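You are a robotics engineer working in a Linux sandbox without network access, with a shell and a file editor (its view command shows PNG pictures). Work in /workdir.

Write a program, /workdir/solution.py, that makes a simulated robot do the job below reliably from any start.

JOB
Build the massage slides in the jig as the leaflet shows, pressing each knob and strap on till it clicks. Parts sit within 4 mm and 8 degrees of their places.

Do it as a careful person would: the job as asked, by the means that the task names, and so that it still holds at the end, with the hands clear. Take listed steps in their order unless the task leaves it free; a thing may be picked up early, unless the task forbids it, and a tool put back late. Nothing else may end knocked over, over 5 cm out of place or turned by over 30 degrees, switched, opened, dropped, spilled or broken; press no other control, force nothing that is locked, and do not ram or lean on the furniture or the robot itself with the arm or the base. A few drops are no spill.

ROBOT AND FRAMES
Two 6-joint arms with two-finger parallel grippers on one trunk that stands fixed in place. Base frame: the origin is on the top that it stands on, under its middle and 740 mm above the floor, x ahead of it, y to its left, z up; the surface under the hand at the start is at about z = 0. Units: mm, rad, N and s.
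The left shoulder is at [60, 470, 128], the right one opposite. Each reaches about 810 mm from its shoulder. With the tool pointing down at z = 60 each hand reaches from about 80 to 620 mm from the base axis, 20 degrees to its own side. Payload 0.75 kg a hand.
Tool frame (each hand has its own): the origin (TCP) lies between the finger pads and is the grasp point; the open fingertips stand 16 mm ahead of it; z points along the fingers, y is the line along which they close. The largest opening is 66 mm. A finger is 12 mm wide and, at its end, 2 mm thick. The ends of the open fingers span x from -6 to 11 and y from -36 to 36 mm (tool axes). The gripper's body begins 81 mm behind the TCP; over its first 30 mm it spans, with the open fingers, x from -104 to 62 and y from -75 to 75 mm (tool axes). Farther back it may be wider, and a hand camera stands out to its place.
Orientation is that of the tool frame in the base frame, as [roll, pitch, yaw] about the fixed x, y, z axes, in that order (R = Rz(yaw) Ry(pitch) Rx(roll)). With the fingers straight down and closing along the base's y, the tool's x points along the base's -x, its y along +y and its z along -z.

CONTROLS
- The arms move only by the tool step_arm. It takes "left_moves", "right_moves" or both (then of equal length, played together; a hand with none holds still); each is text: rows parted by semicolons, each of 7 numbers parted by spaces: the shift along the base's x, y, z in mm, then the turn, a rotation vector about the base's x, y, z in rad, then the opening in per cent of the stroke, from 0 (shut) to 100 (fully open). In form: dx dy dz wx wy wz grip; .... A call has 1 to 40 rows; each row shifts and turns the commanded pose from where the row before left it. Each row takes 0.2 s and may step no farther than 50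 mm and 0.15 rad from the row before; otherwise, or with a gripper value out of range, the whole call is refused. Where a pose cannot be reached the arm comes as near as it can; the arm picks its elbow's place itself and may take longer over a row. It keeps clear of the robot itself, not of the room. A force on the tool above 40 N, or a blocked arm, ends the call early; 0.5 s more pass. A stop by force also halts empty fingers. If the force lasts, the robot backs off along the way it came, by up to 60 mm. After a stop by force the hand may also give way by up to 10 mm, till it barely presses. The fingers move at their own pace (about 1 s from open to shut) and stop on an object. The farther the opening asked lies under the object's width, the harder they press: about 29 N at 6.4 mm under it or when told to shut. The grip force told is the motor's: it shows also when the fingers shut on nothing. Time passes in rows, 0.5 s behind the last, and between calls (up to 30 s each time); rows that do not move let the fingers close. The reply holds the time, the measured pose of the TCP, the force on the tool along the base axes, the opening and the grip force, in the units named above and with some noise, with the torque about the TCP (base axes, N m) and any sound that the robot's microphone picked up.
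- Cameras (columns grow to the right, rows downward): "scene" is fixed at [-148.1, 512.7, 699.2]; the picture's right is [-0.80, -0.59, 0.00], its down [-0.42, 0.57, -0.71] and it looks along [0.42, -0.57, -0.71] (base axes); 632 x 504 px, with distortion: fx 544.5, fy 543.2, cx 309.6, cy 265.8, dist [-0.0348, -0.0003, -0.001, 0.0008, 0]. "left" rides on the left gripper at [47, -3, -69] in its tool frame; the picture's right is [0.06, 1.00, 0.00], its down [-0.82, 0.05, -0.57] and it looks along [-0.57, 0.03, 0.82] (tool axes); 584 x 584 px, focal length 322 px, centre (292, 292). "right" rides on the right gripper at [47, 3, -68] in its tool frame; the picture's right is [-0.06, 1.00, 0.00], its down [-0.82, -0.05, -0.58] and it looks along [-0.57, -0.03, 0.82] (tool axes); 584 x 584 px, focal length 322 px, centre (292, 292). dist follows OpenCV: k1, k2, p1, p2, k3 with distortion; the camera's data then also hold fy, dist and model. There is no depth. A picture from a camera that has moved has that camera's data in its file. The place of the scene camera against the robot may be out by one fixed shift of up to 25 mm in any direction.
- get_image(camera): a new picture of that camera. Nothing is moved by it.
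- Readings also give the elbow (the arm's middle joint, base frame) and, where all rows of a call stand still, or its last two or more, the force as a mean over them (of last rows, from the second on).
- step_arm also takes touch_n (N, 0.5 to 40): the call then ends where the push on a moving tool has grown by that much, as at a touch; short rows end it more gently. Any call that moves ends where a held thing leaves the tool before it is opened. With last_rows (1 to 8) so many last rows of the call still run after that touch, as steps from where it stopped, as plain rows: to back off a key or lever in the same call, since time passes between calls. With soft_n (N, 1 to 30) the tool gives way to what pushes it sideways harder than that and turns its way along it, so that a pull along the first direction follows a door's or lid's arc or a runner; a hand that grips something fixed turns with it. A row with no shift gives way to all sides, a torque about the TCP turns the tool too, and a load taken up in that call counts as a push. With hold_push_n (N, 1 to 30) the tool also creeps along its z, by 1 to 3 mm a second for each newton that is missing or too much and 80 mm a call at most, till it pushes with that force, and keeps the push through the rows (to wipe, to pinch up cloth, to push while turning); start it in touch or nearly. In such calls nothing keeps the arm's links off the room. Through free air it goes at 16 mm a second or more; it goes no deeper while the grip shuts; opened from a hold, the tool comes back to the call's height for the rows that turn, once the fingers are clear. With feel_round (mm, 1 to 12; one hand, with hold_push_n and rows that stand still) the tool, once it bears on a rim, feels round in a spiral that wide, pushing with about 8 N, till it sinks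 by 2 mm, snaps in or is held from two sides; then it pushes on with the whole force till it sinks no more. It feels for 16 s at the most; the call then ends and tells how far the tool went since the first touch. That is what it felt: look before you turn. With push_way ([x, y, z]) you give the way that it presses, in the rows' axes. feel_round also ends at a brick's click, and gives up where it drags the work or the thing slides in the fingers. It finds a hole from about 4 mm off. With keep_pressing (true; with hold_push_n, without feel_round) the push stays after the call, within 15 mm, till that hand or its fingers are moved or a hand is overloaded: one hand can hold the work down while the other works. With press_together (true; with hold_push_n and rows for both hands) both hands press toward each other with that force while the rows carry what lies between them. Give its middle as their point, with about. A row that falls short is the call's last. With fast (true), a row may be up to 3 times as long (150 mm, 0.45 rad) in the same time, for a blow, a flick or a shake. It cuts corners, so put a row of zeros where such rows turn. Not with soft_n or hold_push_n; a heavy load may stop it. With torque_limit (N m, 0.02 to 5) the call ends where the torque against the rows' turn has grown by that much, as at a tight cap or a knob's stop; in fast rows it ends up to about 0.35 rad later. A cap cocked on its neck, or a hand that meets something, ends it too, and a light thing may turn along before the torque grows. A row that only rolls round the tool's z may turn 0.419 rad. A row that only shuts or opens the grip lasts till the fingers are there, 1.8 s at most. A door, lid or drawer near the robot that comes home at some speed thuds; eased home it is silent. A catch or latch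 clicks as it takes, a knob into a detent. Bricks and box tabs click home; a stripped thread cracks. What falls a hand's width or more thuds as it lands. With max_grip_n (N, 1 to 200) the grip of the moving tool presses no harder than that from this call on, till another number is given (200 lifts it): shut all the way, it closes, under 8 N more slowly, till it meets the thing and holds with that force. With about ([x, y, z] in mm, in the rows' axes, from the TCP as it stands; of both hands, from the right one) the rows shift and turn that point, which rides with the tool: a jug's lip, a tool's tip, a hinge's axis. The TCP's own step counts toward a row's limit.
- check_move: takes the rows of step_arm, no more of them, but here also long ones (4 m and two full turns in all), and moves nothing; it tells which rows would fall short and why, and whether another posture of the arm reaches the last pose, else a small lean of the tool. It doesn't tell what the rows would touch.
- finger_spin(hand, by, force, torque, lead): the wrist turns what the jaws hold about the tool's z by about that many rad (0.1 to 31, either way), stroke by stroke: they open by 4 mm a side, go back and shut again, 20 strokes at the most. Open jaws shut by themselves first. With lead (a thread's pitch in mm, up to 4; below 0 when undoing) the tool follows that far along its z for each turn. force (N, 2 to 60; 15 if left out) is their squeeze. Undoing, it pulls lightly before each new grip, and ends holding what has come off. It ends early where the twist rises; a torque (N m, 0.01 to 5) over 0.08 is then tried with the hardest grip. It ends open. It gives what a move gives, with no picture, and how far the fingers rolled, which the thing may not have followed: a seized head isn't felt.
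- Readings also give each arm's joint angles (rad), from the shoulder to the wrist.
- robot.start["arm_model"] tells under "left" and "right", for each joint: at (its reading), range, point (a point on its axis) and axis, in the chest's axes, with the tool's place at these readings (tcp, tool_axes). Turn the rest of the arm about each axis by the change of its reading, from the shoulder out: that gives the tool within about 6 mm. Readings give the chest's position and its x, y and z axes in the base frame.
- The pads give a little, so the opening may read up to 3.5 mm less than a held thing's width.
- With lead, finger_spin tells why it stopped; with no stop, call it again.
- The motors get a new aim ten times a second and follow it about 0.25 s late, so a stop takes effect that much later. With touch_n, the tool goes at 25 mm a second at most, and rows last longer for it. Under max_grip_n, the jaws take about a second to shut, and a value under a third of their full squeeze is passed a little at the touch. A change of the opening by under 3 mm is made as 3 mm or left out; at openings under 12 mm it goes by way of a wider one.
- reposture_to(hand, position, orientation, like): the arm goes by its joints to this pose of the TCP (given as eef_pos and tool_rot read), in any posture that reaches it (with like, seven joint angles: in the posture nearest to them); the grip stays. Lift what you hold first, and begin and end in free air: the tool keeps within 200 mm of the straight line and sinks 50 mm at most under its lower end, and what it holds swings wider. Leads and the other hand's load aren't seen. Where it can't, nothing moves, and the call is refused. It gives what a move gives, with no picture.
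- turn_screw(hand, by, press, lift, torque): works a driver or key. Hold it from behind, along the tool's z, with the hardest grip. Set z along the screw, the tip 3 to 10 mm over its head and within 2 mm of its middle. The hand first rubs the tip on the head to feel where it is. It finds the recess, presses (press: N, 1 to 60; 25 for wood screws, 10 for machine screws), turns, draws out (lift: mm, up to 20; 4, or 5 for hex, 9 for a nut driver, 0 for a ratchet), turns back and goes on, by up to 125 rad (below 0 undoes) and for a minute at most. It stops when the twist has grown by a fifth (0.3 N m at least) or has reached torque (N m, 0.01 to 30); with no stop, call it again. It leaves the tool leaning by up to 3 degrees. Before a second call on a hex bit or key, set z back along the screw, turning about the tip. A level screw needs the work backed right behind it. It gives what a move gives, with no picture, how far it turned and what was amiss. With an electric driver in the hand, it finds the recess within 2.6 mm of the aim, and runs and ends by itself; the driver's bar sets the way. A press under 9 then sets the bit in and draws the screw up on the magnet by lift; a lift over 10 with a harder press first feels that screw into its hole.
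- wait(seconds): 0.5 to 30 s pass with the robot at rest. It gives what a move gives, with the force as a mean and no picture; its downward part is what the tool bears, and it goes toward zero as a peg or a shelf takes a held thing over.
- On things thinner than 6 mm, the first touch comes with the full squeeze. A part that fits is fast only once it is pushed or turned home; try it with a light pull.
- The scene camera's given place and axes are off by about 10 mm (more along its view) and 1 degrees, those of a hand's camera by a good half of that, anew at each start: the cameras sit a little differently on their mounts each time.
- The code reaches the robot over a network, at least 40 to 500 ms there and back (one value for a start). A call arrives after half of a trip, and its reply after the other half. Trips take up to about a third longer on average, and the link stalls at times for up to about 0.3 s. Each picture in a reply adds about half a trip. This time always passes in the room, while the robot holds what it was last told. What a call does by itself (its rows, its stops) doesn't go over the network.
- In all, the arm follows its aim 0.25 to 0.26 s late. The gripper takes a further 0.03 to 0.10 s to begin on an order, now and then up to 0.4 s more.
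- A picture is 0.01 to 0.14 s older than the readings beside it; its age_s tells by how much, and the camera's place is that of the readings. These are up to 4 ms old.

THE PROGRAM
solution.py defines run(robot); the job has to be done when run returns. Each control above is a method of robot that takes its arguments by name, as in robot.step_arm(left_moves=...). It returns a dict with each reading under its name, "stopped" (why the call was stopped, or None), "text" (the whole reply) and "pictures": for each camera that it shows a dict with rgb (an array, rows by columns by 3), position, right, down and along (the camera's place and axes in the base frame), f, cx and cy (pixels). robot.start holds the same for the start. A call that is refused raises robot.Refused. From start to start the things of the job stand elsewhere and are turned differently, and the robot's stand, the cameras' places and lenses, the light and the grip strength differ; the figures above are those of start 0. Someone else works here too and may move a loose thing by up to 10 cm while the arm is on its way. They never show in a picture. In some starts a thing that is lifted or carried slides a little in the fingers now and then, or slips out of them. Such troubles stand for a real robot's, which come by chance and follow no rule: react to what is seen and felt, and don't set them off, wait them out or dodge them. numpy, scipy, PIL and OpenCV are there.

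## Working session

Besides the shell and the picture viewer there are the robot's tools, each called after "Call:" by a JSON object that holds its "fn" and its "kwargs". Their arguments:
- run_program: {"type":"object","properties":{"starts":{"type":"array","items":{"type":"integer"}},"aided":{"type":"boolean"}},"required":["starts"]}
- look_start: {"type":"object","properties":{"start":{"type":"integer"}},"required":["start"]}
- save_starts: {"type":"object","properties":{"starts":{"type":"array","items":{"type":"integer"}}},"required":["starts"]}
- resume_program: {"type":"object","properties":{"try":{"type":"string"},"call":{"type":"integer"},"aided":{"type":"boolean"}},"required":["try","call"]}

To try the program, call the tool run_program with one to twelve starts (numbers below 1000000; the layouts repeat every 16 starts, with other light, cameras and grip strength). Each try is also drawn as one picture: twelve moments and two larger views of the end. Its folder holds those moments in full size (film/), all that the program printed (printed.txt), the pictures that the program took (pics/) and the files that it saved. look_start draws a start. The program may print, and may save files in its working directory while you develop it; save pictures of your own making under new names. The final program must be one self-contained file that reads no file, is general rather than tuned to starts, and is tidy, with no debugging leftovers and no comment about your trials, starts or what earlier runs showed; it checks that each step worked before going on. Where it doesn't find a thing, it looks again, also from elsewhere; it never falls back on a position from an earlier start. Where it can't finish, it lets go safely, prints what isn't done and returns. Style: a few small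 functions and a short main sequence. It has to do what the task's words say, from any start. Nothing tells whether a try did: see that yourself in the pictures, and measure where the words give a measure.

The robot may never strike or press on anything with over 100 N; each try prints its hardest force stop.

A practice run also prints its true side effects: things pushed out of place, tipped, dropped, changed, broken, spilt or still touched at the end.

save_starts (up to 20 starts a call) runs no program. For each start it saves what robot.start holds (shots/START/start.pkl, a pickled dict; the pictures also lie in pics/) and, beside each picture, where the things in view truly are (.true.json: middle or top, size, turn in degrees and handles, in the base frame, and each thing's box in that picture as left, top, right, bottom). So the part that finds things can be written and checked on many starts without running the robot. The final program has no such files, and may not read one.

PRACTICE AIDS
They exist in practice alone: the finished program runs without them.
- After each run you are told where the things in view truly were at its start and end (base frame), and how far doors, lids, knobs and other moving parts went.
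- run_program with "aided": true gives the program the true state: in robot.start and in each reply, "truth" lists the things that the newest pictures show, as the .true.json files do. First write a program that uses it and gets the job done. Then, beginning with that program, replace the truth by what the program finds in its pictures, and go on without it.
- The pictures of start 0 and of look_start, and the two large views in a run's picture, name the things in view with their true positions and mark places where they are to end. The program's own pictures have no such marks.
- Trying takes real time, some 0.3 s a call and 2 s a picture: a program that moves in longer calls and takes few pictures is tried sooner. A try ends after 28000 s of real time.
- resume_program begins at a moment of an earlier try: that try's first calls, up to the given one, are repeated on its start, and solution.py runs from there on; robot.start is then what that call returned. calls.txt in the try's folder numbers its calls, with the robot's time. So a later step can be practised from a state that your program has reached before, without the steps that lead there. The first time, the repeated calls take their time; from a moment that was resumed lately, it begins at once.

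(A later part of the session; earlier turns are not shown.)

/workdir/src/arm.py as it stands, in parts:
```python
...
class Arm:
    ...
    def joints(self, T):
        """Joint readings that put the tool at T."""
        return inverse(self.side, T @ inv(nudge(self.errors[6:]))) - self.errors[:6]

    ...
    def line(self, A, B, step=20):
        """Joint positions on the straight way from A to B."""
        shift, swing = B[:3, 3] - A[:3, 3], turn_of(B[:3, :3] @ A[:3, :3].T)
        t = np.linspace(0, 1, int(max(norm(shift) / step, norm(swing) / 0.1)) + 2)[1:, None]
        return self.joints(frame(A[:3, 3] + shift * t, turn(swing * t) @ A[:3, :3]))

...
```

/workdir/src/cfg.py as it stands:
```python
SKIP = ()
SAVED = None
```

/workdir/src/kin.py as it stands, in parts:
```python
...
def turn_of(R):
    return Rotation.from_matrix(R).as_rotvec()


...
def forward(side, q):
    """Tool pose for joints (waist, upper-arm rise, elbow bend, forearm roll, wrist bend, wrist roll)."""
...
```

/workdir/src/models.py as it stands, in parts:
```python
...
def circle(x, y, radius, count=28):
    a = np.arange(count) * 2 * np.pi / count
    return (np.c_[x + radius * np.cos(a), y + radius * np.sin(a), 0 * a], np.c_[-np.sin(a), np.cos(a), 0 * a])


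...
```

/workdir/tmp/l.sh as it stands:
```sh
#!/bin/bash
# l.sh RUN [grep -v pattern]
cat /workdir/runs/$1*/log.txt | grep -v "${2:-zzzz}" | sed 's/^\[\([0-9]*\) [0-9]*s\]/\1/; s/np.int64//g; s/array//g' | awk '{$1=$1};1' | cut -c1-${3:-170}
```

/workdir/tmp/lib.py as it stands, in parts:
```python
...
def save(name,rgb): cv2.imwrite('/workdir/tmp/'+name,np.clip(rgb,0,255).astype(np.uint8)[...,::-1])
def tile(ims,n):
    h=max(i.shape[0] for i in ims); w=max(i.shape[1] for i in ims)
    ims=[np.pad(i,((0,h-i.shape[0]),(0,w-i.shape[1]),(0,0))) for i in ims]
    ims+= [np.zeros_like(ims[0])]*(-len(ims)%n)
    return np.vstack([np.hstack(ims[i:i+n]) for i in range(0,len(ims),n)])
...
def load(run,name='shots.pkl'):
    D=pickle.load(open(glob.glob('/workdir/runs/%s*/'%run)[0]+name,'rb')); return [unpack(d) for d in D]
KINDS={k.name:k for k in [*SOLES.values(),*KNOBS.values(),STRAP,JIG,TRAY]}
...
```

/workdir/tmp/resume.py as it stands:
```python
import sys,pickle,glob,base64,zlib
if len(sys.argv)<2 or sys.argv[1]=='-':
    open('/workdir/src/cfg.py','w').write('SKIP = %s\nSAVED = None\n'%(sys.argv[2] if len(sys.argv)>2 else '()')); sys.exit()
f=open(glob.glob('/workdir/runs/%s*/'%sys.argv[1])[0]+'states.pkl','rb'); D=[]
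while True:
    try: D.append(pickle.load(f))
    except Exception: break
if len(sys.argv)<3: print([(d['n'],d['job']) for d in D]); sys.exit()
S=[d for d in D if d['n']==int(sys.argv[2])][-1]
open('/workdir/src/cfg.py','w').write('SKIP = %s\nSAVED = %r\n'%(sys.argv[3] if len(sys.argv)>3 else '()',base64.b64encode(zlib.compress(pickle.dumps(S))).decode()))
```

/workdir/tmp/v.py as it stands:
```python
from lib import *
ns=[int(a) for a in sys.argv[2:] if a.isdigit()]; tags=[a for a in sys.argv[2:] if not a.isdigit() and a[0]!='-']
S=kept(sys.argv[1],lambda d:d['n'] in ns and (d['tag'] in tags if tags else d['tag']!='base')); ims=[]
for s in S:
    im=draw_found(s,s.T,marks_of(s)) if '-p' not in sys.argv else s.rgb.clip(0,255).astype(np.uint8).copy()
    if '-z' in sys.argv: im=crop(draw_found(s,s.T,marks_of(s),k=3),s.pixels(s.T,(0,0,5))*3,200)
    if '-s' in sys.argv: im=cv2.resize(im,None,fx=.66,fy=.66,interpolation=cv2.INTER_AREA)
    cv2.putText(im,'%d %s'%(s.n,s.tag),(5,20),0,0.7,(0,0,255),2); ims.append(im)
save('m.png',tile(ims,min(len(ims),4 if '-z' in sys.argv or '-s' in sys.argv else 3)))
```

```bash
cd /workdir/tmp; for s in 13 1 6 14; do echo == $s; grep -h "TROUBLE" ../runs/019_start$s/log.txt | sed 's/^\[\([0-9]*\) [0-9]*s\]/\1/' | awk '{printf "%s | ", $0} END {print ""}' | cut -c1-1500; done; ./l.sh 019_start1/ "down\|push" | grep -A14 "DONE 13" 
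```

```text
== 13
333 TROUBLE the fingers shut beside the red knob | 385 TROUBLE the green knob does not sit well in the fingers | 442 TROUBLE the green knob does not sit well in the fingers | 602 TROUBLE the green knob does not sit well in the fingers | 627 TROUBLE the green knob does not sit well in the fingers | 688 TROUBLE the white knob does not sit well in the fingers | 710 TROUBLE the white knob does not sit well in the fingers | 732 TROUBLE the white knob does not sit well in the fingers | 756 TROUBLE the white knob does not sit well in the fingers | 779 TROUBLE the white knob does not sit well in the fingers | 802 TROUBLE the white knob does not sit well in the fingers | 824 TROUBLE the white knob does not sit well in the fingers | 847 TROUBLE the white knob does not sit well in the fingers | 870 TROUBLE the white knob does not sit well in the fingers | 897 TROUBLE the white knob does not sit well in the fingers | 923 TROUBLE the white knob does not sit well in the fingers | 948 TROUBLE the white knob does not sit well in the fingers | 971 TROUBLE the white knob does not sit well in the fingers | 996 TROUBLE the white knob does not sit well in the fingers | 
== 1
446 TROUBLE the green knob is not where it was | 460 TROUBLE the green knob does not sit well in the fingers | 510 TROUBLE the white knob does not sit well in the fingers | 529 TROUBLE the white knob does not sit well in the fingers | 550 TROUBLE the white knob does not sit well in the fingers | 570 TROUBLE the white knob does not sit well in the fingers | 590 TROUBLE the white knob does not sit well in the fingers | 609 TROUBLE the white knob does not sit well in the fingers | 628 TROUBLE the white knob does not sit well in the fingers | 647 TROUBLE the white knob does not sit well in the fingers | 667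 TROUBLE the white knob does not sit well in the fingers | 688 TROUBLE the white knob does not sit well in the fingers | 707 TROUBLE the white knob does not sit well in the fingers | 727 TROUBLE the white knob does not sit well in the fingers | 746 TROUBLE the white knob does not sit well in the fingers | 765 TROUBLE the white knob does not sit well in the fingers | 
== 6
493 TROUBLE the white knob does not sit well in the fingers | 515 TROUBLE the white knob does not sit well in the fingers | 537 TROUBLE the white knob does not sit well in the fingers | 558 TROUBLE the white knob does not sit well in the fingers | 579 TROUBLE the white knob does not sit well in the fingers | 601 TROUBLE the white knob does not sit well in the fingers | 621 TROUBLE the white knob does not sit well in the fingers | 643 TROUBLE the white knob does not sit well in the fingers | 665 TROUBLE the white knob does not sit well in the fingers | 686 TROUBLE the white knob does not sit well in the fingers | 709 TROUBLE the white knob does not sit well in the fingers | 731 TROUBLE the white knob does not sit well in the fingers | 752 TROUBLE the white knob does not sit well in the fingers | 774 TROUBLE the white knob does not sit well in the fingers | 
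== 14
485 TROUBLE the white knob does not sit well in the fingers | 506 TROUBLE the white knob does not sit well in the fingers | 528 TROUBLE the white knob does not sit well in the fingers | 550 TROUBLE the white knob does not sit well in the fingers | 572 TROUBLE the white knob does not sit well in the fingers | 594 TROUBLE the white knob does not sit well in the fingers | 615 TROUBLE the white knob does not sit well in the fingers | 637 TROUBLE the white knob does not sit well in the fingers | 660 TROUBLE the white knob does not sit well in the fingers | 681 TROUBLE the white knob does not sit well in the fingers | 703 TROUBLE the white knob does not sit well in the fingers | 724 TROUBLE the white knob does not sit well in the fingers | 746 TROUBLE the white knob does not sit well in the fingers | 769 TROUBLE the white knob does not sit well in the fingers | cat: '/workdir/runs/019_start1/*/log.txt': No such file or directory
```

```bash
cd /workdir/tmp; tail -n 3 ../runs/019_start*/log.txt | cut -c1-100; ls -la --time-style=full-iso ../runs/019_start*/log.txt; sed -i 's#runs/$1\*/log.txt#runs/$1/log.txt#' l.sh; sed -i "s#'/workdir/runs/%s\*/'#'/workdir/runs/%s/'#g" lib.py resume.py; ./l.sh 019_start1 "down\|push" | grep -A14 "DONE 13"; ./l.sh 019_start13 "down\|push" | awk '$1>=325 && $1<=445'
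```

```text
==> ../runs/019_start1/log.txt <==
    raise Trouble('a %s could not be put in its place' % kind.name)
<run_path>.Trouble: a white knob could not be put in its place


==> ../runs/019_start13/log.txt <==
    raise Trouble('a %s could not be put in its place' % kind.name)
<run_path>.Trouble: a white knob could not be put in its place


==> ../runs/019_start14/log.txt <==
    raise Trouble('a %s could not be put in its place' % kind.name)
<run_path>.Trouble: a white knob could not be put in its place


==> ../runs/019_start6/log.txt <==
    raise Trouble('a %s could not be put in its place' % kind.name)
<run_path>.Trouble: a white knob could not be put in its place

-rw-r--r-- 1 agent agent 34312 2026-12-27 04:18:39.371380477 +0000 ../runs/019_start1/log.txt
-rw-r--r-- 1 agent agent 39136 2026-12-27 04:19:49.567383043 +0000 ../runs/019_start13/log.txt
-rw-r--r-- 1 agent agent 33900 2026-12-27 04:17:39.387378285 +0000 ../runs/019_start14/log.txt
-rw-r--r-- 1 agent agent 33048 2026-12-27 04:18:03.843379178 +0000 ../runs/019_start6/log.txt
499 DONE 13 green knob
499 plan white knob 0 cost 0.05 0.07 grip ((1), (0)) to 1 [ 295.73 -103.13 30.14] -89.67
504 lying white knob 1.0 52 [ 0.5 -0.06 -0.03 0. -0. -0. ] truth (([ 2.54, -0.31, -0.02]), 0)
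508 gripped 14.8 [0.3 0.2 3.9] [ 0.88 -0.32 1.34 0. 0.01 -0. ]
510 slid? 0.26 0.26
510 held 0.26 [ 0.6 0.2 -0.58 0. 0. 0. ] [ 1.58 0.03 19.04] open 14.8
510 TROUBLE the white knob does not sit well in the fingers
522 plan white knob 0 cost 0.05 0.07 grip ((1), (0)) to 1 [ 295.73 -103.13 30.14] -89.67
524 lying white knob 1.0 52 [ 1.41 -0.44 -0.03 0. 0. -0. ] truth (([ 2.61, -0.85, 0.34]), 0)
527 gripped 14.6 [-0.1 0.6 6.6] [-0.89 -0.22 0.07 0.01 0. 0.01]
529 slid? 0.5 0.51
529 held 0.5 [ 0.31 0.03 -0.4 0. -0. 0. ] [ 3.3 0.08 19.94] open 14.6
529 TROUBLE the white knob does not sit well in the fingers
543 plan white knob 0 cost 0.05 0.07 grip ((1), (0)) to 1 [ 295.73 -103.13 30.14] -89.67
545 lying white knob 1.0 52 [ 1.25 -0.68 -0.02 0. 0. -0. ] truth (([ 2.03, -0.72, 0.56]), 0)
333 gripped 0.0 [-1.9 -6.9 4.7] [ -3.27 0.84 -11.27 0. -0.01 -0. ]
333 TROUBLE the fingers shut beside the red knob
337 hunt ['red knob'] [301.42 50.75 0. ]
339 found red knob [253.86 -7.79 13.13] 0.82 61 truth (([-4.86, -1.21, -1.13]), 0)
339 plan red knob 0 cost 0.04 0.04 grip ((1), (0)) to 1 [ 408.82 -158.93 29.92] -89.84
341 lying red knob 0.77 57 [-0.68 0.54 -0.04 0. -0. -0. ] truth (([-4.18, -1.75, -1.09]), 0)
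348 gripped 22.8 [-2.9 -3.2 3.4] [-1.89 -1.04 0.11 -0. -0. 0. ]
350 held 0.9 [ 0.11 -0.9 -1.22 0. 0. 0. ] [ 3.62 -0.04 20.48] open 22.8
353 held 0.78 [ 0.13 -0.06 0. -0. -0. -0. ] [ 3.6 -0.18 20.48] open 22.8
353 base 1.0 200 [-0.39 1.01 -0.53 0. -0. 0. ]
355 held 0.8 [ 0.02 -0.09 0. -0. 0. -0. ] [ 3.68 -0.24 20.48] open 22.8
355 base 0.99 168 [-0.27 0.01 0.25 0. 0. 0. ]
363 said: ['heard: snap']
368 DONE 7 red knob
368 plan green knob 0 cost 0.04 0.02 grip ((1), (0)) to 1 [ 265.68 -254.69 29.92] -90.01
371 lying green knob 0.75 54 [-0.19 1.36 -0.02 -0. -0. -0. ] truth (([-4.13, -2.39, -1.27]), 0)
377 gripped 17.8 [-6.1 -2.4 0.3] [-1.49 -0.2 0.37 0. -0. 0. ]
379 held 0.78 [-0.48 -0.23 -0.75 0. -0. 0. ] [ 2.89 -0. 19.99] open 17.8
382 slid? 0.58 0.6
382 held 0.58 [-0.11 -0.07 0. 0. 0. -0. ] [ 3.01 -0.04 19.99] open 17.8
382 base 0.99 120 [-0.86 0.97 0.65 -0.01 -0. 0. ]
385 slid? 0.55 0.62
385 held 0.55 [ 0.04 -0.05 0. 0. 0. -0. ] [ 2.98 -0.1 19.99] open 17.8
385 TROUBLE the green knob does not sit well in the fingers
399 plan green knob 0 cost 0.04 0.02 grip ((1), (0)) to 1 [ 266.65 -253.92 31.03] -89.92
401 lying green knob 0.76 55 [-0.79 -0.59 -0.03 -0. -0. -0. ] truth (([-4.54, -2.5 , -1.68]), 0)
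406 gripped 17.8 [-3.8 -1. 1.7] [ 0.45 0.88 0.39 0. 0. -0. ]
408 slid? 0.71 0.85
408 held 0.85 [ 1.51 1.03 -3.14 -0. 0. -0. ] [-0.05 -0.21 22.46] open 17.8
412 slid? 0.67 0.69
412 held 0.67 [-0.01 -0.19 0. -0. 0. 0. ] [ 0.01 -0.38 22.46] open 17.8
412 base 0.99 119 [ 0.05 0.04 -0.1 -0. 0. 0. ]
414 slid? 0.62 0.65
414 held 0.62 [ 0.29 0.11 -0. -0. 0. 0. ] [-0.3 -0.35 22.46] open 17.8
414 base 0.98 116 [ 0.02 -0.08 -0.18 -0. 0. 0. ]
421 said: ['heard: snap']
426 DONE 8 green knob
426 plan green knob 0 cost 0.02 0.03 grip ((1), (0)) to 1 [ 333.61 -257.89 30.07] -89.86
429 lying green knob 0.75 54 [ 0.02 0.59 -0.02 -0. -0. -0. ] truth (([-3.88, -2.14, -1.26]), 0)
433 gripped 17.8 [1.9 1.3 8.2] [ 0.69 0.63 0.14 -0. -0. -0. ]
435 slid? 0.71 0.84
435 held 0.84 [ 1.98 0.97 -2.97 -0. 0. -0. ] [ 0.17 -0.25 22.83] open 17.8
439 slid? 0.58 0.6
439 held 0.58 [ 0.32 0.15 0. 0. -0. 0. ] [-0.18 -0.19 22.83] open 17.8
439 base 1.0 150 [ 0.83 -0.68 0.1 0.01 0. 0. ]
442 slid? 0.52 0.58
442 held 0.52 [-0.05 -0.22 -0. -0. -0. 0. ] [-0.08 -0.39 22.83] open 17.8
442 TROUBLE the green knob does not sit well in the fingers
```

```bash
cd /workdir/tmp; ./l.sh 019_start13 "down\|push" | awk '$1<=333' | grep -v "held\|base\|plan\|snap" | cut -c1-200; python3 v.py 019_start13 326 327 328 341 371 379 382 385 408 688 -z
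```

```text
33 calibration 10 1.28 0.42
33 found right sole [ 378.47 -610.03 9.04] 0.89 289 truth (([-6.47, -4.97, 5.96]), 0)
33 found left sole [179.77 205.33 10.98] 0.77 387 truth (([-0.77, -4.33, 4.02]), 0)
46 calibration 15 2.26 0.71
46 calibrated right jig 5 10 [ 320.58 -195.78] [-0. -0.49 -0.26 2.06 -1.11 1.76] [ 0.17 1.26 -0.16] [ 0.09 -0.19 0.11]
55 calibration 17 2.27 0.7
55 calibrated right right sole 3 12 [ 320.56 -195.73] [-0. -0.46 -0.26 2.06 -1.11 1.77] [ 0.11 1.21 -0.13] [ 0.07 -0.17 0.11]
67 calibration 21 2.27 0.66
67 calibrated left jig 5 5 [ 324.47 -199.58] [ 0.51 -0.06 0.04 -1.03 -0.88 -0.67] [-0.18 0.06 0.41] [-0.25 -0.19 -0.05]
75 calibration 22 2.27 0.65
75 calibrated left left sole 3 6 [ 324.24 -199.34] [ 0.51 0.08 0.18 -1.02 -0.91 -0.71] [ 0.04 -0.07 0.94] [-0.24 -0.18 -0.05]
75 found right sole [ 376.28 -614.9 10.98] 0.99 489 truth (([-4.28, -0.1 , 4.02]), 0)
75 found left sole [181.84 199.34 11.45] 0.88 443 truth (([-2.84, 1.66, 3.55]), 0)
75 found tray [ 360.15 -414.54 2.87] 1.0 55 truth None
75 found tray [243.95 -0.15 2.71] 1.0 52 truth None
75 found strap [410.21 191.74 24.98] 0.98 231 truth (([-3.21, 0.26, 1.02]), 90)
75 found strap [ 495.5 -161.48 25.01] 0.95 190 truth None
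75 hunt ['red knob', 'green knob', 'white knob'] [ 360.15 -414.54 2.87]
78 found red knob [ 328.04 -428.07 13.14] 1.0 74 truth (([-4.04, -0.93, -1.14]), 0)
78 found red knob [ 426.97 -390.06 13.14] 0.87 68 truth None
78 found red knob [ 375.13 -432.8 13.14] 0.74 55 truth (([-3.13, -1.2 , -1.14]), 0)
78 found green knob [ 380.3 -385.21 12.29] 0.97 72 truth (([-51.3 , 3.21, -1.29]), 0)
78 found green knob [ 332.86 -380.45 12.29] 0.93 67 truth (([-3.86, -1.55, -1.29]), 0)
78 found green knob [ 285.33 -375.97 12.29] 0.71 51 truth (([-4.33, -1.03, -1.29]), 0)
78 found white knob [ 423.03 -437.32 12.05] 0.98 55 truth None
78 found white knob [ 280.62 -423.2 12.04] 1.0 52 truth (([-4.62, -1.8 , -1.04]), 0)
78 hunt ['red knob', 'green knob', 'white knob'] [243.95 -0.15 2.71]
81 found red knob [299.12 47.81 13.13] 0.87 68 truth (([-3.12, -0.81, -1.13]), 0)
81 found red knob [262.38 -7.33 13.14] 0.86 64 truth (([-4.38, -1.67, -1.14]), 0)
81 found red knob [168.27 -26.44 13.13] 0.69 51 truth (([-4.27, -1.56, -1.13]), 0)
81 found green knob [308.6 1.29 12.28] 0.92 66 truth (([-3.6 , -1.29, -1.28]), 0)
81 found green knob [205.86 29.85 12.29] 0.84 61 truth (([-3.86, -1.85, -1.29]), 0)
81 found green knob [214.56 -15.87 12.29] 0.67 48 truth (([-3.56, -3.13, -1.29]), 0)
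81 found white knob [252.66 39.2 12.05] 0.93 52 truth (([-3.66, -1.2 , -1.05]), 0)
81 found white knob [158.54 20.95 12.05] 0.91 51 truth (([-3.54, -1.95, -1.05]), 0)
84 lying right sole 0.93 449 [-0.76 0.21 -0.58 0.01 -0. -0. ] truth (([-4.04, -0.84, 4.6 ]), 0)
90 gripped 44.8 [-1.3 2.2 2. ] [ 0.66 0.34 0.69 -0.01 0. 0. ]
108 lying right sole 0.94 457 [ 0.38 0.07 -1.19 -0. -0.01 0. ] truth (([-5.33, -2.36, 4.74]), 0)
108 seated 0.76 136 [ 0.5 -0.49 -0.93 0. -0.01 0. ]
108 DONE 0 right sole
113 lying left sole 0.95 471 [-0.45 1.06 -0.89 0. -0. 0. ] truth (([-2.06, 2.52, 4.44]), 0)
118 gripped 44.8 [-2.1 1.4 2.2] [-0.13 0.54 0.65 -0. 0. -0. ]
135 lying left sole 0.96 467 [-0.86 -0.42 0.41 0. -0. -0. ] truth (([-2.55, -0.4 , 4.73]), 0)
143 lying left sole 0.91 445 [ 0.87 2.56 1.75 -0.01 0.01 -0. ] truth (([-4.48, -2.17, 2.98]), 0)
152 gripped 44.4 [-0.1 -3.5 3. ] [ 2.3 -0.33 2.09 0.01 0.01 0. ]
171 lying left sole 0.96 414 [-0.4 0.88 -1.26 -0. -0. 0. ] truth (([-5.41, -2.95, 4.59]), 0)
171 seated 0.98 122 [ 0.8 0.5 -0.97 -0. 0.01 0. ]
171 DONE 1 left sole
175 lying red knob 0.72 53 [ 0.14 0.81 -0.03 -0. -0. 0. ] truth (([-4.19, -1.74, -1.1 ]), 0)
178 gripped 22.8 [0.2 0.2 7.1] [-0.03 0.43 1.36 0. 0. -0. ]
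200 DONE 2 red knob
202 lying red knob 0.7 52 [ 0.69 0.48 -0.03 0. -0. 0. ] truth (([-3.82, -1.67, -1.11]), 0)
206 gripped 22.8 [ 0.6 -0.3 7.4] [ 0.26 -0.01 0.78 -0. 0. 0. ]
210 slid? 0.72 1.0
226 DONE 3 red knob
228 lying red knob 0.68 50 [ 0.65 0.57 -0.03 0. -0. 0. ] truth None
234 gripped 22.0 [-4.5 -0.7 1.5] [-0.46 0.71 0.38 -0. 0. -0. ]
254 DONE 4 red knob
258 lying red knob 0.88 65 [-0.14 0.62 -0.04 0. -0. -0. ] truth (([-4.12, -2.18, -1.09]), 0)
265 gripped 22.4 [-0.6 -8.1 -0.6] [-0.5 0.63 0.08 -0. 0.01 -0. ]
287 DONE 5 red knob
289 lying red knob 0.77 57 [-0.31 -0.37 -0.04 0. -0. -0. ] truth (([-4.08, -1.3 , -1.09]), 0)
298 gripped 22.8 [-0.7 0.1 4.7] [ 1.63 -0.51 0.92 0. 0.01 -0.01]
316 felt [ 2.4 2.99 -5.62] [-2.2 -2.2 -1.9]
318 said: ['heard: pop']
321 DONE 6 red knob
323 lying red knob 0.69 51 [ 0.51 0.28 -0.04 0. -0. 0. ] truth (([-3.63, -1.09, -1.09]), 0)
333 gripped 0.0 [-1.9 -6.9 4.7] [ -3.27 0.84 -11.27 0. -0.01 -0. ]
333 TROUBLE the fingers shut beside the red knob
```

View /workdir/tmp/m.png

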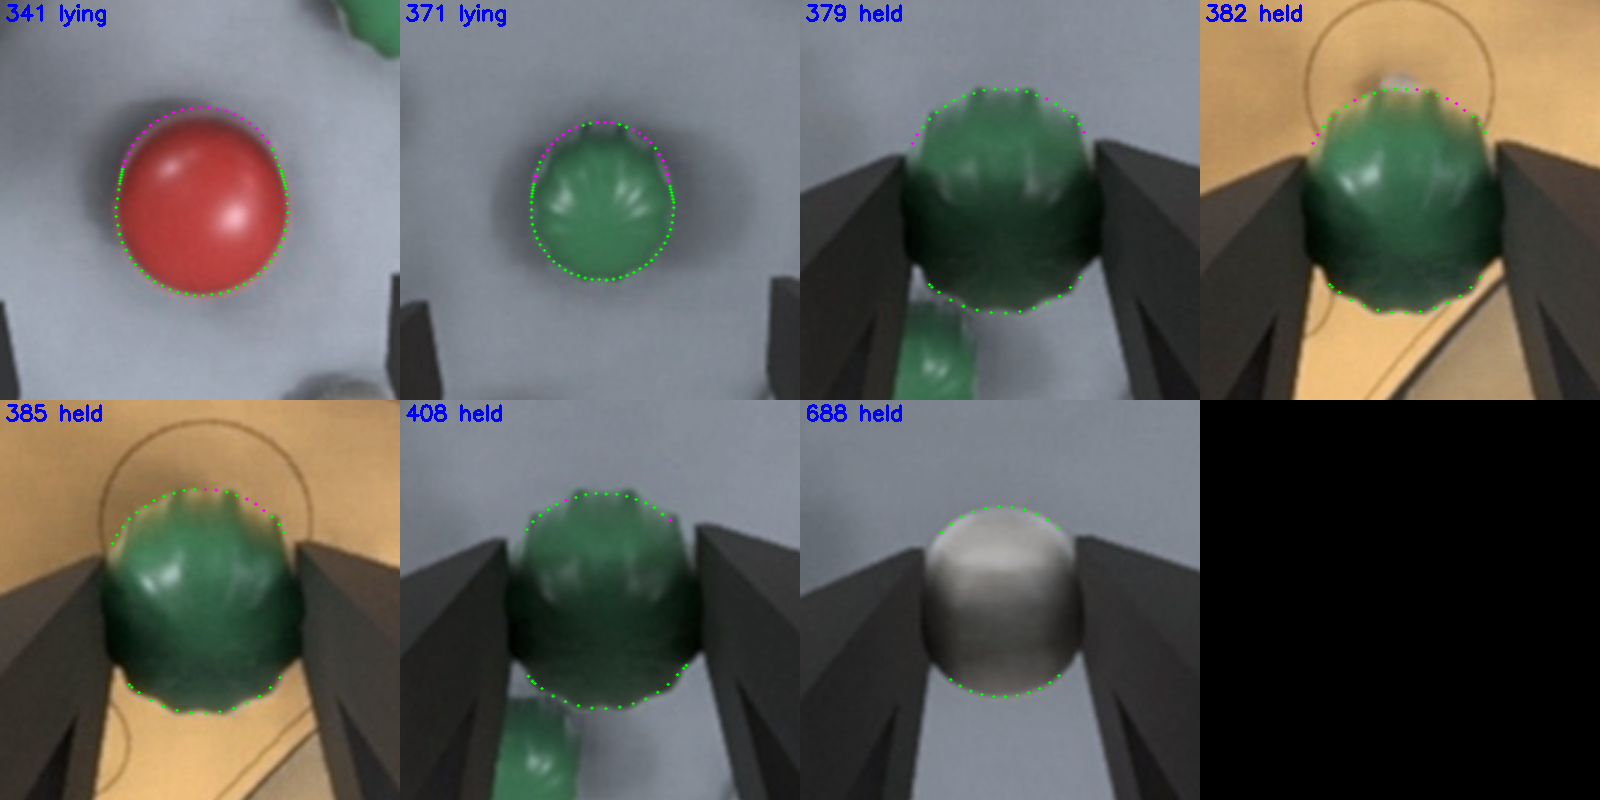

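```bash
cd /workdir/tmp; ./l.sh 019_start13 | awk '$1>=298 && $1<=333' | cut -c1-200; grep -h "said" ../runs/01[89]*/log.txt | sed 's/.*said://' | cut -c1-100 | sort | uniq -c | sort -rn | head -20; sed -n 315,336p ../runs/019_start13/calls.txt | cut -c1-250
```

```text
298 gripped 22.8 [-0.7 0.1 4.7] [ 1.63 -0.51 0.92 0. 0.01 -0.01]
300 held 0.92 [ 1.16 1.82 -0.67 -0. 0. -0. ] [ 0.7 0. 20.19] open 22.8
302 held 0.77 [ 0.07 -0.01 0. -0. 0. 0. ] [ 0.67 -0.06 20.19] open 22.8
302 base 1.0 229 [ 0.59 0.51 -0.29 0.01 0. 0. ]
310 held 0.8 [ 0. -0.12 0. -0. 0. 0. ] [ 0.77 -0.12 20.19] open 22.8
310 base 1.0 216 [ 0.06 -0.1 0.19 -0. 0. -0. ]
311 down 9.5 [1.14 0.59 9.62] [2.3 1.5 2.8]
312 down 7.5 [-1.04 0.89 6.94] [-5.5 -4.5 -0.6]
313 down 5.0 [1.07 0.48 6.83] [-2.2 -1.2 1.3]
314 down 2.5 [1.08 0.56 5.62] [-1.8 -0.5 5.4]
315 down 0.0 [0.5 0.51 4.11] [-1.5 -0.8 7.5]
316 said: ['the right tool went since the first touch: [1.6, 1.8, -6.0]', 'heard: snap', 'stopped in row 5 (right hand): it sank and bears again, or is held from two side
316 felt [ 2.4 2.99 -5.62] [-2.2 -2.2 -1.9]
318 said: ['heard: pop']
319 said: ['heard: snap']
321 DONE 6 red knob
321 plan red knob 0 cost 0.13 0.04 grip ((1), (0)) to 1 [ 408.82 -158.93 29.92] -89.84
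323 lying red knob 0.69 51 [ 0.51 0.28 -0.04 0. -0. 0. ] truth (([-3.63, -1.09, -1.09]), 0)
333 gripped 0.0 [-1.9 -6.9 4.7] [ -3.27 0.84 -11.27 0. -0.01 -0. ]
333 TROUBLE the fingers shut beside the red knob
     86  ['heard: snap']
      4  ['heard: pop']
      1  ['the right tool went since the first touch: [7.3, 1.2, 2.1]']
      1  ['the right tool went since the first touch: [5.7, -7.2, -0.3]']
      1  ['the right tool went since the first touch: [4.3, -0.2, -2.3]']
      1  ['the right tool went since the first touch: [4.1, 0.3, 1.5]']
      1  ['the right tool went since the first touch: [3.8, 1.7, -9.6]', 'stopped in row 5 (right hand): it 
      1  ['the right tool went since the first touch: [3.8, 0.1, 2.0]']
      1  ['the right tool went since the first touch: [3.4, 0.5, 1.4]']
      1  ['the right tool went since the first touch: [3.3, 2.4, 1.6]']
      1  ['the right tool went since the first touch: [3.2, 2.9, -1.8]']
      1  ['the right tool went since the first touch: [2.8, 0.1, 2.5]']
      1  ['the right tool went since the first touch: [2.5, 1.4, -11.2]', 'stopped in row 5 (right hand): it
      1  ['the right tool went since the first touch: [2.4, 2.7, 2.9]']
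      1  ['the right tool went since the first touch: [1.9, -0.8, -9.4]', 'stopped in row 5 (right hand): it
      1  ['the right tool went since the first touch: [1.8, 0.6, -8.9]', 'stopped in row 5 (right hand): it 
      1  ['the right tool went since the first touch: [1.6, 4.5, -11.8]', 'stopped in row 5 (right hand): it
      1  ['the right tool went since the first touch: [1.6, 1.8, -6.0]', 'heard: snap', 'stopped in row 5 (r
      1  ['the right tool went since the first touch: [1.6, 0.3, 1.6]']
      1  ['the right tool went since the first touch: [1.4, 0.2, -11.9]', 'heard: snap', 'stopped in row 5 (
315 762.5 s step_arm
316 766.5 s step_arm
317 766.8 s get_image
318 768.2 s step_arm
319 770.0 s step_arm
320 771.8 s step_arm
321 772.1 s get_image
322 780.3 s step_arm
323 780.6 s get_image
324 782.2 s step_arm
325 783.4 s step_arm
326 784.8 s step_arm
327 786.0 s step_arm
328 787.2 s step_arm
329 788.4 s step_arm
330 789.8 s step_arm
331 791.0 s step_arm
332 792.2 s step_arm
333 794.0 s step_arm
334 795.2 s step_arm
335 797.2 s step_arm
336 799.2 s step_arm
```

```bash
cd /workdir/tmp; python3 v.py 019_start13 303 305 306 317 321 323 339 -s; cat > jl.py <<'E'
from lib import *
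def joints_log(run):
    f=open('/workdir/runs/%s/joints.pkl'%run,'rb'); D=[]
    while True:
        try: D.append(pickle.load(f))
        except Exception: return D
E
python3 - <<'E'
from jl import *
for d in joints_log('019_start13'):
    if 321<=d['n']<=334: print(d['n'],d['rows'],forward(d['side'],d['q'])[:3,3],forward(d['side'],d['aim'])[:3,3],d['force'],(d['q']-d['aim'])*1000,d['sag']*1000)
E
```

```text
322 35 [301.5  45.7  78.4] [301.45  45.49  78.86] [ -7.5 -15.7  -2.7] [  3.14   7.27  15.6   -8.77 -13.97   3.4 ] [1.55 8.03 1.53 5.28 0.8  3.65]
324 3 [302.5  45.8  53.2] [302.05  43.9   47.4 ] [0.7 3.7 2.4] [ 3.46  9.79 -0.61 -7.99 -4.94  4.93] [ 1.55 11.77  7.19  5.28 -8.61  3.65]
325 2 [301.9  45.7  49.7] [299.92  43.77  44.62] [1.5 3.4 2.8] [  2.04   4.79  -7.78 -10.87  -2.35   3.15] [ 1.88 14.55  3.35 -4.14 -8.07  3.47]
326 3 [299.9  44.6  25.2] [298.66  43.06  20.72] [1.5 4.  2.2] [  2.71  11.08   6.14 -10.25 -11.    -0.04] [ 1.88 14.55 -3.16 -8.32 -5.89  3.47]
327 2 [300.1  44.9  25.3] [299.5   44.9   25.66] [ -7.3 -14.   -0.7] [  2.75  -1.52  -1.52 -10.58  -0.13  -1.28] [  1.88  16.14   6.68  -8.66 -12.38   1.86]
328 2 [299.7  45.1  25.6] [299.9   45.77  28.98] [ -4.8 -10.1   0. ] [ 2.49 -0.44 10.65 -7.61 -9.08  0.77] [ 1.88 16.14 -5.48 -8.66 -0.18  0.55]
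329 2 [301.1  45.7  27. ] [300.66  46.11  30.53] [ -5.7 -13.2  -1.5] [  2.23  -1.65   8.87  -9.26 -10.03   5.29] [ 1.88 16.14  1.83 -8.66 -4.9   1.93]
330 2 [300.8  45.9  26.4] [298.33  46.96  31.23] [1.6 2.7 0.6] [ -0.52  -1.66  13.18 -12.03 -16.34   6.63] [  1.88  16.14   1.86 -10.34  -6.61   3.42]
331 2 [299.6  45.3  26.5] [297.85  46.87  32.28] [ -5.4 -10.6  -2.4] [ -0.71  -1.71  16.28  -9.28 -16.1    5.05] [  1.16  16.14   5.32 -10.49 -12.     4.79]
332 2 [300.2  46.1  32.6] [298.59  47.14  33.25] [ -7.2 -14.4  -0.8] [-0.85 -1.39 -0.33 -7.05  1.13 -1.6 ] [  0.87  16.14   8.49 -10.49 -12.88   3.8 ]
333 4 [301.8  48.6  39. ] [298.59  47.14  33.25] [-1.9 -6.9  4.7] [ -0.12   0.29 -18.59 -11.29   7.77  -0.74] [ 0.87 16.14 -4.17 -8.94  0.73  0.68]
334 2 [301.6  48.3  39.1] [299.48  48.68  36.64] [ -6.  -15.4   0. ] [ -0.34  -1.07 -10.11  -9.52   8.15  -1.18] [ 0.87 16.14 -4.17 -8.94  0.73  0.68]
```

View /workdir/tmp/m.png

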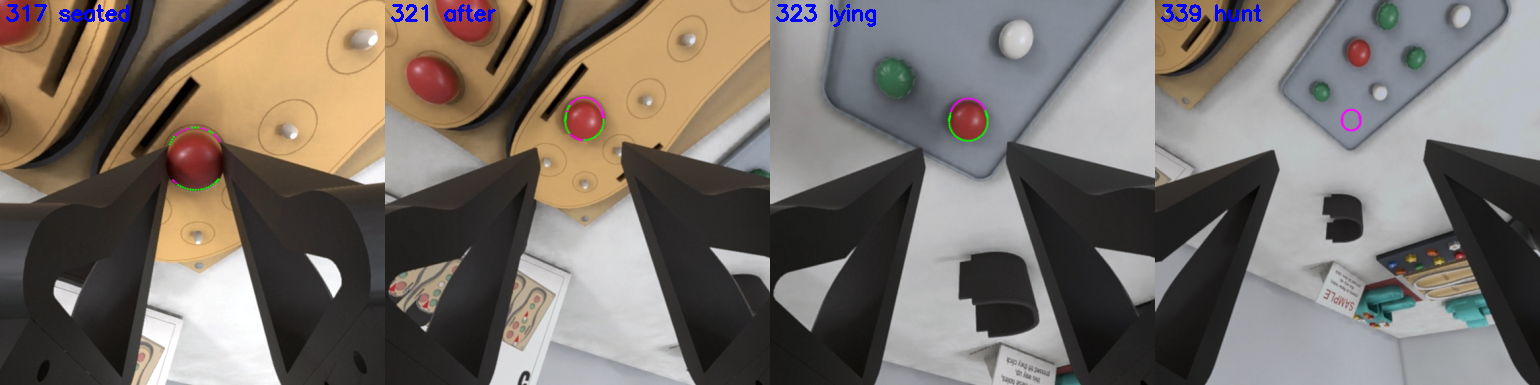

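```bash
cd /workdir/tmp; cat >> jl.py <<'E'
def plot(series,w=520,h=330,xr=None,yr=None,title=''):
    im=np.full((h,w,3),255,np.uint8); xs=np.concatenate([s[0] for s in series]); ys=np.concatenate([s[1] for s in series])
    xr=xr or (xs.min(),xs.max()); yr=yr or tuple(np.percentile(ys,[.3,99.7]))
    fx=lambda x:(40+(x-xr[0])/(xr[1]-xr[0])*(w-50)); fy=lambda y:(h-20-(y-yr[0])/(yr[1]-yr[0])*(h-40))
    for t in np.linspace(*yr,7): cv2.line(im,(40,int(fy(t))),(w-10,int(fy(t))),(225,225,225)); cv2.putText(im,'%.3g'%t,(0,int(fy(t))+4),0,.35,(0,0,0))
    for t in np.linspace(*xr,6): cv2.line(im,(int(fx(t)),20),(int(fx(t)),h-20),(225,225,225)); cv2.putText(im,'%.3g'%t,(int(fx(t))-12,h-5),0,.35,(0,0,0))
    for x,y,c in series:
        for a,b in zip(fx(x),fy(y)):
            if abs(b)<1e4 and abs(a)<1e4: cv2.circle(im,(int(a),int(b)),1,c,-1)
    cv2.putText(im,title,(45,14),0,.5,(0,0,0)); return im
E
python3 - <<'E'
from jl import *
R=[]
for run in ('019_start13','019_start1','019_start6','019_start14'):
    last={}
    for d in joints_log(run):
        p=last.get(d['side']); last[d['side']]=d
        if p is None or d['opt'] or p['opt'] or d['side']!='right': continue
        A=np.vstack([p['aim'],*d['aims']]) if len(d['aims']) else np.vstack([p['aim'],p['aim']])
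        R.append((d['q'],d['before'],d['aim'],A[-1]-A[-2],d['rows'],d['force'],len(d['aims']),int(run[9:])))
q,b,aim,da,rows,F,na,st=map(np.array,zip(*R))
ims=[]
free=F[:,2]<8
for j in range(6):
    r=(q-aim)[:,j]*1000; up=(q-b)[:,j]>.001; dn=(q-b)[:,j]<-.001; sh=rows<=4
    S=[(q[m,2],r[m],c) for m,c in ((up&sh&free&(na>0),(255,0,0)),(dn&sh&free&(na>0),(0,0,255)),(~up&~dn&free&(na>0),(0,170,0)),(na==0,(0,0,0)))]
    ims.append(plot(S,title='joint %d vs bend; red up, blue down, green stuck, black hold'%j,yr=(-60,30) if j==1 else (-21,21)))
save('m.png',tile(ims,3))
h=na==0
print(np.percentile(abs(q-b)[h]*1000,[50,90,99],axis=0))
E
```

```text
[[ 0.49  0.81  1.12  0.47  1.37  1.12]
 [ 2.29  3.53  3.47  2.63  4.29  5.51]
 [ 5.62  5.96  6.97  8.72  8.27 12.59]]
```

View /workdir/tmp/m.png

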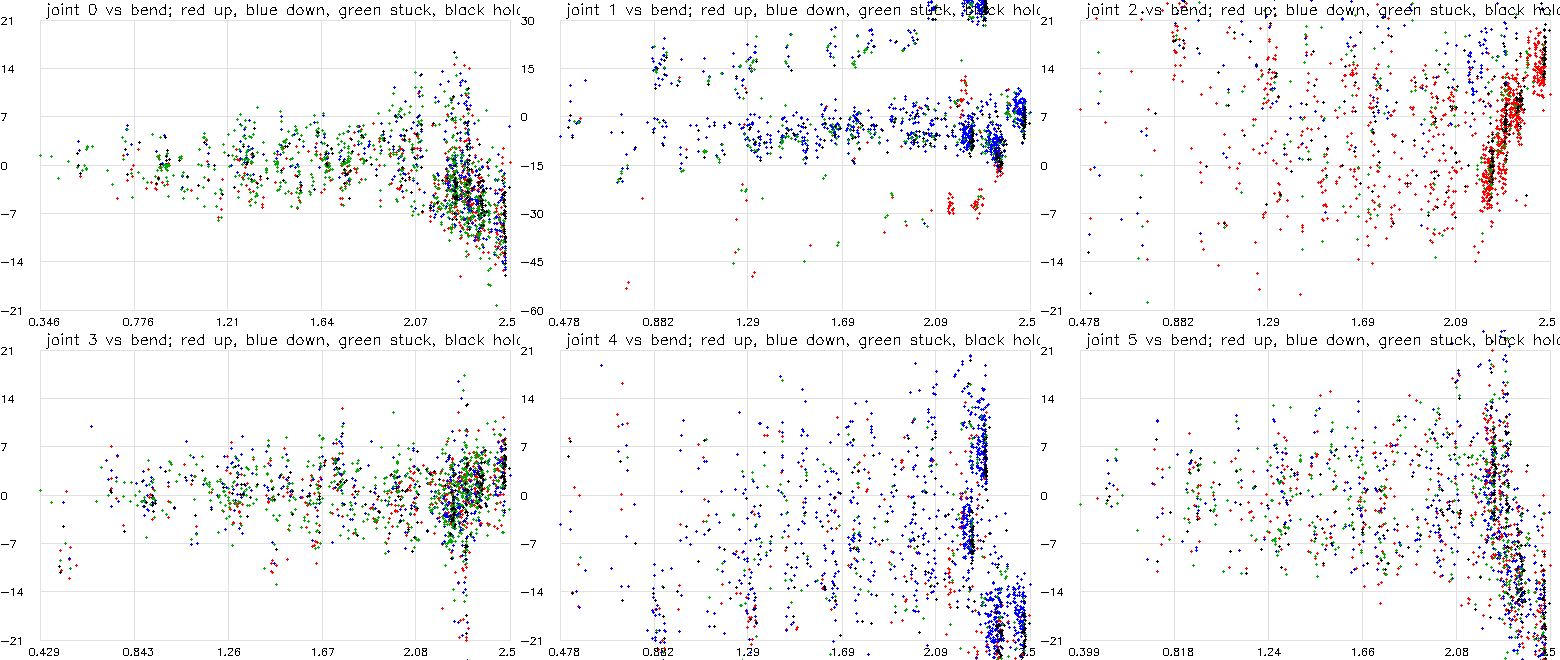

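```bash
cd /workdir/tmp; python3 - <<'E'
from jl import *
ims=[]
for run in ('019_start13','019_start1'):
    D=[d for d in joints_log(run) if d['side']=='right']
    n=np.array([d['n'] for d in D]); q=np.array([d['q'] for d in D]); a=np.array([d['aim'] for d in D])
    A,Q=forward('right',a),forward('right',q)
    dp=Q[:,:3,3]-A[:,:3,3]; dr=turn_of(Q[:,:3,:3]@A[:,:3,:3].transpose(0,2,1))*1000
    C=[(255,0,0),(0,170,0),(0,0,255)]
    ims+=[plot([(n,dp[:,i],C[i]) for i in range(3)],w=780,title=run+' dp',yr=(-15,15)),plot([(n,dr[:,i],C[i]) for i in range(3)],w=780,title='dr',yr=(-45,45))]
save('m.png',tile(ims,2))
for d in joints_log('019_start1'):
    if 200<=d['n']<=260: print(d['n'],d['rows'],len(d['aims']),'q',d['q'][1:3],'dq',(d['q']-d['before'])*1000,'res',(d['q']-d['aim'])*1000,d['force'])
E
```

```text
200 5 3 q [1.18 1.68] dq [  0.48  70.69 -54.79  -4.19 129.55  -2.13] res [ -2.17 -45.43   2.47  -2.73  -1.48  -1.43] [-0.5  0.9 -4.6]
202 26 17 q [0.76 0.97] dq [ 195.17 -413.39 -718.13   -0.68  297.51  196.43] res [ -4.25 -12.3    8.14  -2.25  -5.03  -1.18] [-6.3 -8.6 -1.2]
204 2 1 q [0.75 1.  ] dq [  0.67 -13.25  29.05   1.12 -49.42   0.65] res [-3.58 -9.46  0.43 -3.31 -6.61 -2.38] [1.1 0.4 2.7]
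206 2 1 q [0.74 1.  ] dq [-1.23 -7.27  1.24  5.7   2.38  4.14] res [ -1.7  -11.85  -1.08  -0.9   -4.23   1.76] [ 0.4 -0.2  1.5]
207 2 1 q [0.74 1.  ] dq [ 0.14 -2.67  3.14  0.15 -2.81  0.21] res [ -1.57 -14.52  -2.58   3.6    0.46   4.67] [-2.6 -2.2  1.1]
208 2 1 q [0.74 1.  ] dq [-1.65 -1.63 -2.14 -0.19 -4.82 -8.42] res [ -3.22 -16.14  -9.93   4.88   6.38  -0.62] [0.  0.9 2.9]
209 2 1 q [0.74 1.  ] dq [ 0.97 -0.77  4.51 -0.1  -6.31 -0.75] res [ -4.8  -16.92 -11.15   4.74   8.55  -4.31] [0.4 1.4 3.7]
210 2 1 q [0.74 1.01] dq [ 0.88  0.15  6.18 -0.22 -7.98  1.26] res [ -3.9  -16.76 -12.2    4.44  10.82  -2.96] [ 0.  -0.1  2.8]
211 3 1 q [0.74 1.02] dq [  0.23   0.95   9.05  -0.39 -12.02   1.82] res [-3.67 -6.9  -7.06  3.29 -1.53 -1.14] [ 3.5  4.3 12.3]
212 3 1 q [0.74 1.02] dq [ 2.36 -0.14  0.24 -5.3   0.05  3.96] res [ -1.31   1.87 -10.74  -2.78  -1.86   2.82] [ 2.3  3.5 15.7]
213 3 1 q [0.74 1.02] dq [-0.13  0.28  0.5   0.   -0.22 -0.12] res [ -1.43  11.06 -14.15  -3.64  -2.46   2.7 ] [-1.2 -0.4 15.2]
214 3 1 q [0.74 1.02] dq [-1.03 -0.72  1.74  2.22 -0.64 -1.67] res [ -2.46  19.25 -16.32  -2.28  -3.48   1.03] [ 4.2  3.2 20.6]
216 2 1 q [0.74 1.02] dq [ 0.66  1.26  2.   -2.23 -2.62  0.45] res [ -1.8  -10.23  -0.25  -2.    -6.09   1.48] [-0.1  0.6  5.3]
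217 4 0 q [0.74 1.02] dq [ 0.13 -2.51 -0.03  0.23  1.52 -0.  ] res [ -1.68 -12.74  -0.28  -1.77  -4.57   1.48] [-2.8 -4.2  0.9]
218 5 3 q [0.78 0.92] dq [ -0.08  44.91 -97.14  -0.71 140.31  -0.36] res [ -1.82 -50.62   9.49  -0.45  -6.05   1.12] [-0.1  0.9 -3.6]
220 48 40 q [1.55 1.37] dq [-1172.88   764.83   449.67    -1.4    310.88  -530.47] res [ 261.08 -118.29   39.88   -0.76 -129.51  124.01] [ 1.9  0.1 -3.2]
221 48 40 q [1.64 1.35] dq [-250.15   93.16  -24.26   -0.78  120.36 -107.09] res [ 10.93 -25.13  15.63  -1.54  -9.15  16.92] [ 0.8 -0.9 -3.8]
222 50 48 q [1.28 1.65] dq [-1581.2   -340.12   313.37     1.97  -653.57  -505.71] res [338.07  62.05 -64.01  -0.1  132.66 101.65] [0.5 0.2 2.7]
223 50 48 q [1.21 1.71] dq [-330.62  -66.37   67.22   -0.2  -137.52 -101.05] res [ 7.45 -4.32  3.21 -0.29 -4.86  0.6 ] [ 0.4 -1.4  2.6]
225 3 2 q [1.16 1.75] dq [  0.65 -51.01  34.13  -3.67 -81.49   4.47] res [ 5.69 -6.4  -1.71 -1.37  1.65  0.18] [ 0.2 -1.2  3.7]
226 2 1 q [1.16 1.75] dq [-0.19 -0.7   0.19  0.04  9.1   0.44] res [  5.93  -7.1   13.01  -1.79 -11.27   4.45] [-1.6  4.7 -0.5]
227 3 2 q [1.12 1.78] dq [ -0.75 -37.38  31.55   0.61 -72.1    0.82] res [ 5.18 -9.27 -2.5  -1.19  4.79  5.28] [ 0.3 -1.3  3.1]
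228 4 0 q [1.12 1.78] dq [ 0.55  0.41  3.47 -2.32 -7.34  5.48] res [ 5.73 -8.86  0.97 -3.51 -2.55 10.76] [-0.4 -3.4  8.1]
229 5 3 q [1.19 1.74] dq [ -0.81  72.93 -46.65   1.51 120.65  -0.18] res [  4.91 -41.06  12.97  -2.    -7.47   3.73] [-0.2  0.6 -4.6]
231 23 15 q [0.8  1.05] dq [  82.01 -390.17 -682.48   12.53  296.59   74.78] res [ 3.38 -9.2  15.47 -2.01 -5.51  2.65] [-3.1  9.5 -0.8]
233 2 1 q [0.78 1.06] dq [  1.05 -24.78  10.33  -5.44 -36.74   1.02] res [  4.42 -11.51  -2.84  -0.     3.26  -0.39] [ 1.1 -2.   3. ]
234 2 1 q [0.78 1.07] dq [-0.5  -0.14  9.86  0.52 -6.94 -1.27] res [  3.93 -11.65   3.56   1.56  -4.38  -2.9 ] [ 1.4 -3.2  2.2]
235 2 1 q [0.78 1.07] dq [ 0.31 -1.09 -6.02 -4.99  7.67  9.37] res [  4.24 -12.75  11.69  -1.96  -3.     4.21] [-0.2  0.2  0.8]
237 2 1 q [0.78 1.08] dq [  0.21  -0.41   9.32  -0.42 -16.06  -8.05] res [  4.45 -13.15   3.54  -7.07  -3.32   4.15] [ 1.  -3.9  3. ]
238 2 1 q [0.78 1.08] dq [-0.43 -0.03  1.6   4.3  -1.   -0.74] res [  4.02 -13.18   0.3   -4.91  -0.56  -0.97] [-0.1  0.2  1.5]
239 2 1 q [0.78 1.08] dq [-0.61 -2.07  4.05  0.34 -4.06 -1.07] res [ 3.41 -8.18  2.19 -0.38 -1.53 -3.92] [ 1.4 -2.6  2.1]
240 2 1 q [0.78 1.09] dq [-0.05 -0.23  6.38  2.28 -6.73 -1.33] res [ 1.79 -5.65  4.67  1.89 -1.61 -5.19] [ 1.2 -3.   4.2]
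241 2 1 q [0.77 1.09] dq [ 0.85 -5.92  1.45 -0.39 -2.47  1.74] res [ 2.64 -8.76  6.12  1.48  2.54 -3.39] [-0.6  3.3  1.9]
242 3 1 q [0.77 1.09] dq [ 1.36 -1.31 -1.82 -3.24 -0.28  1.31] res [ 4.   -1.46  0.54 -0.05  2.44 -2.08] [-0.2  2.2  7.5]
243 3 1 q [0.77 1.09] dq [ 0.   -0.23  0.29  0.02 -0.52 -0.05] res [ 4.    6.93 -2.95  1.62  2.09 -2.13] [ 1.  -1.8 14.9]
244 3 1 q [0.77 1.09] dq [ 1.49 -1.59  1.3  -1.92 -1.76  0.91] res [ 5.49 13.96 -5.42  1.34  0.49 -1.22] [-1.5  7.8 13.8]
246 2 1 q [0.77 1.09] dq [-0.34 -1.68 -2.6   0.16  2.85  0.86] res [  5.15 -12.88  -1.72  -2.07   1.98   0.38] [ 1.2 -4.5  7.4]
247 4 0 q [0.77 1.09] dq [ 0.09  0.16  2.37 -0.81 -0.14  0.32] res [  5.25 -12.72   0.64  -2.88   1.85   0.7 ] [ 0.7 -2.   2.2]
248 5 3 q [0.82 1.01] dq [ -2.06  54.38 -84.55  -0.45 135.02   1.68] res [  3.18 -41.74  24.8   -3.33 -12.68   2.38] [-0.5  1.5 -4.3]
250 28 21 q [1.32 1.86] dq [ 166.29  495.62  858.91    5.08 -576.81  -98.5 ] res [  2.73 -33.78   1.9   -1.74  -2.19   7.51] [ 3.1 -6.8  0.1]
252 4 2 q [1.24 1.88] dq [  3.39 -73.72  10.43  -0.74 -82.28   0.45] res [ 2.02 -9.   -4.51 -2.6   2.65  3.7 ] [ 0.3 -1.4  3.3]
253 2 1 q [1.25 1.89] dq [  2.62  11.16  18.33  -5.99 -12.36   6.24] res [  4.08 -36.3    0.6   -8.59  -3.18  10.63] [ 2.7 -5.9 -0.9]
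254 3 2 q [1.19 1.9 ] dq [  0.24 -58.58   4.39   4.04 -57.63  -8.05] res [ 8.59 -9.01 -2.57 -7.91  2.55  9.83] [ 0.8 -0.4  2.3]
255 4 0 q [1.19 1.9 ] dq [-1.81 -0.94  0.14  7.18 -0.88 -7.48] res [ 6.78 -9.95 -2.43 -0.74  1.67  2.35] [1.1 0.3 7.5]
256 5 3 q [1.27 1.85] dq [ -1.7   76.84 -49.35  -4.72 131.06   7.32] res [  5.08 -41.9   10.49  -8.32  -5.9   11.18] [-1.3  0.6 -4.3]
258 32 22 q [0.68 0.84] dq [   50.96  -589.96 -1011.68    -4.87   418.71    48.27] res [  3.59 -10.39  13.55  -1.89  -3.78   3.04] [-6.1 11.7 -2. ]
259 2 1 q [0.67 0.82] dq [  0.15 -11.95 -13.94  -2.23   2.04   1.08] res [  3.74 -17.03   2.45  -1.13   5.73   4.12] [-5.9 10.3 -2. ]
```

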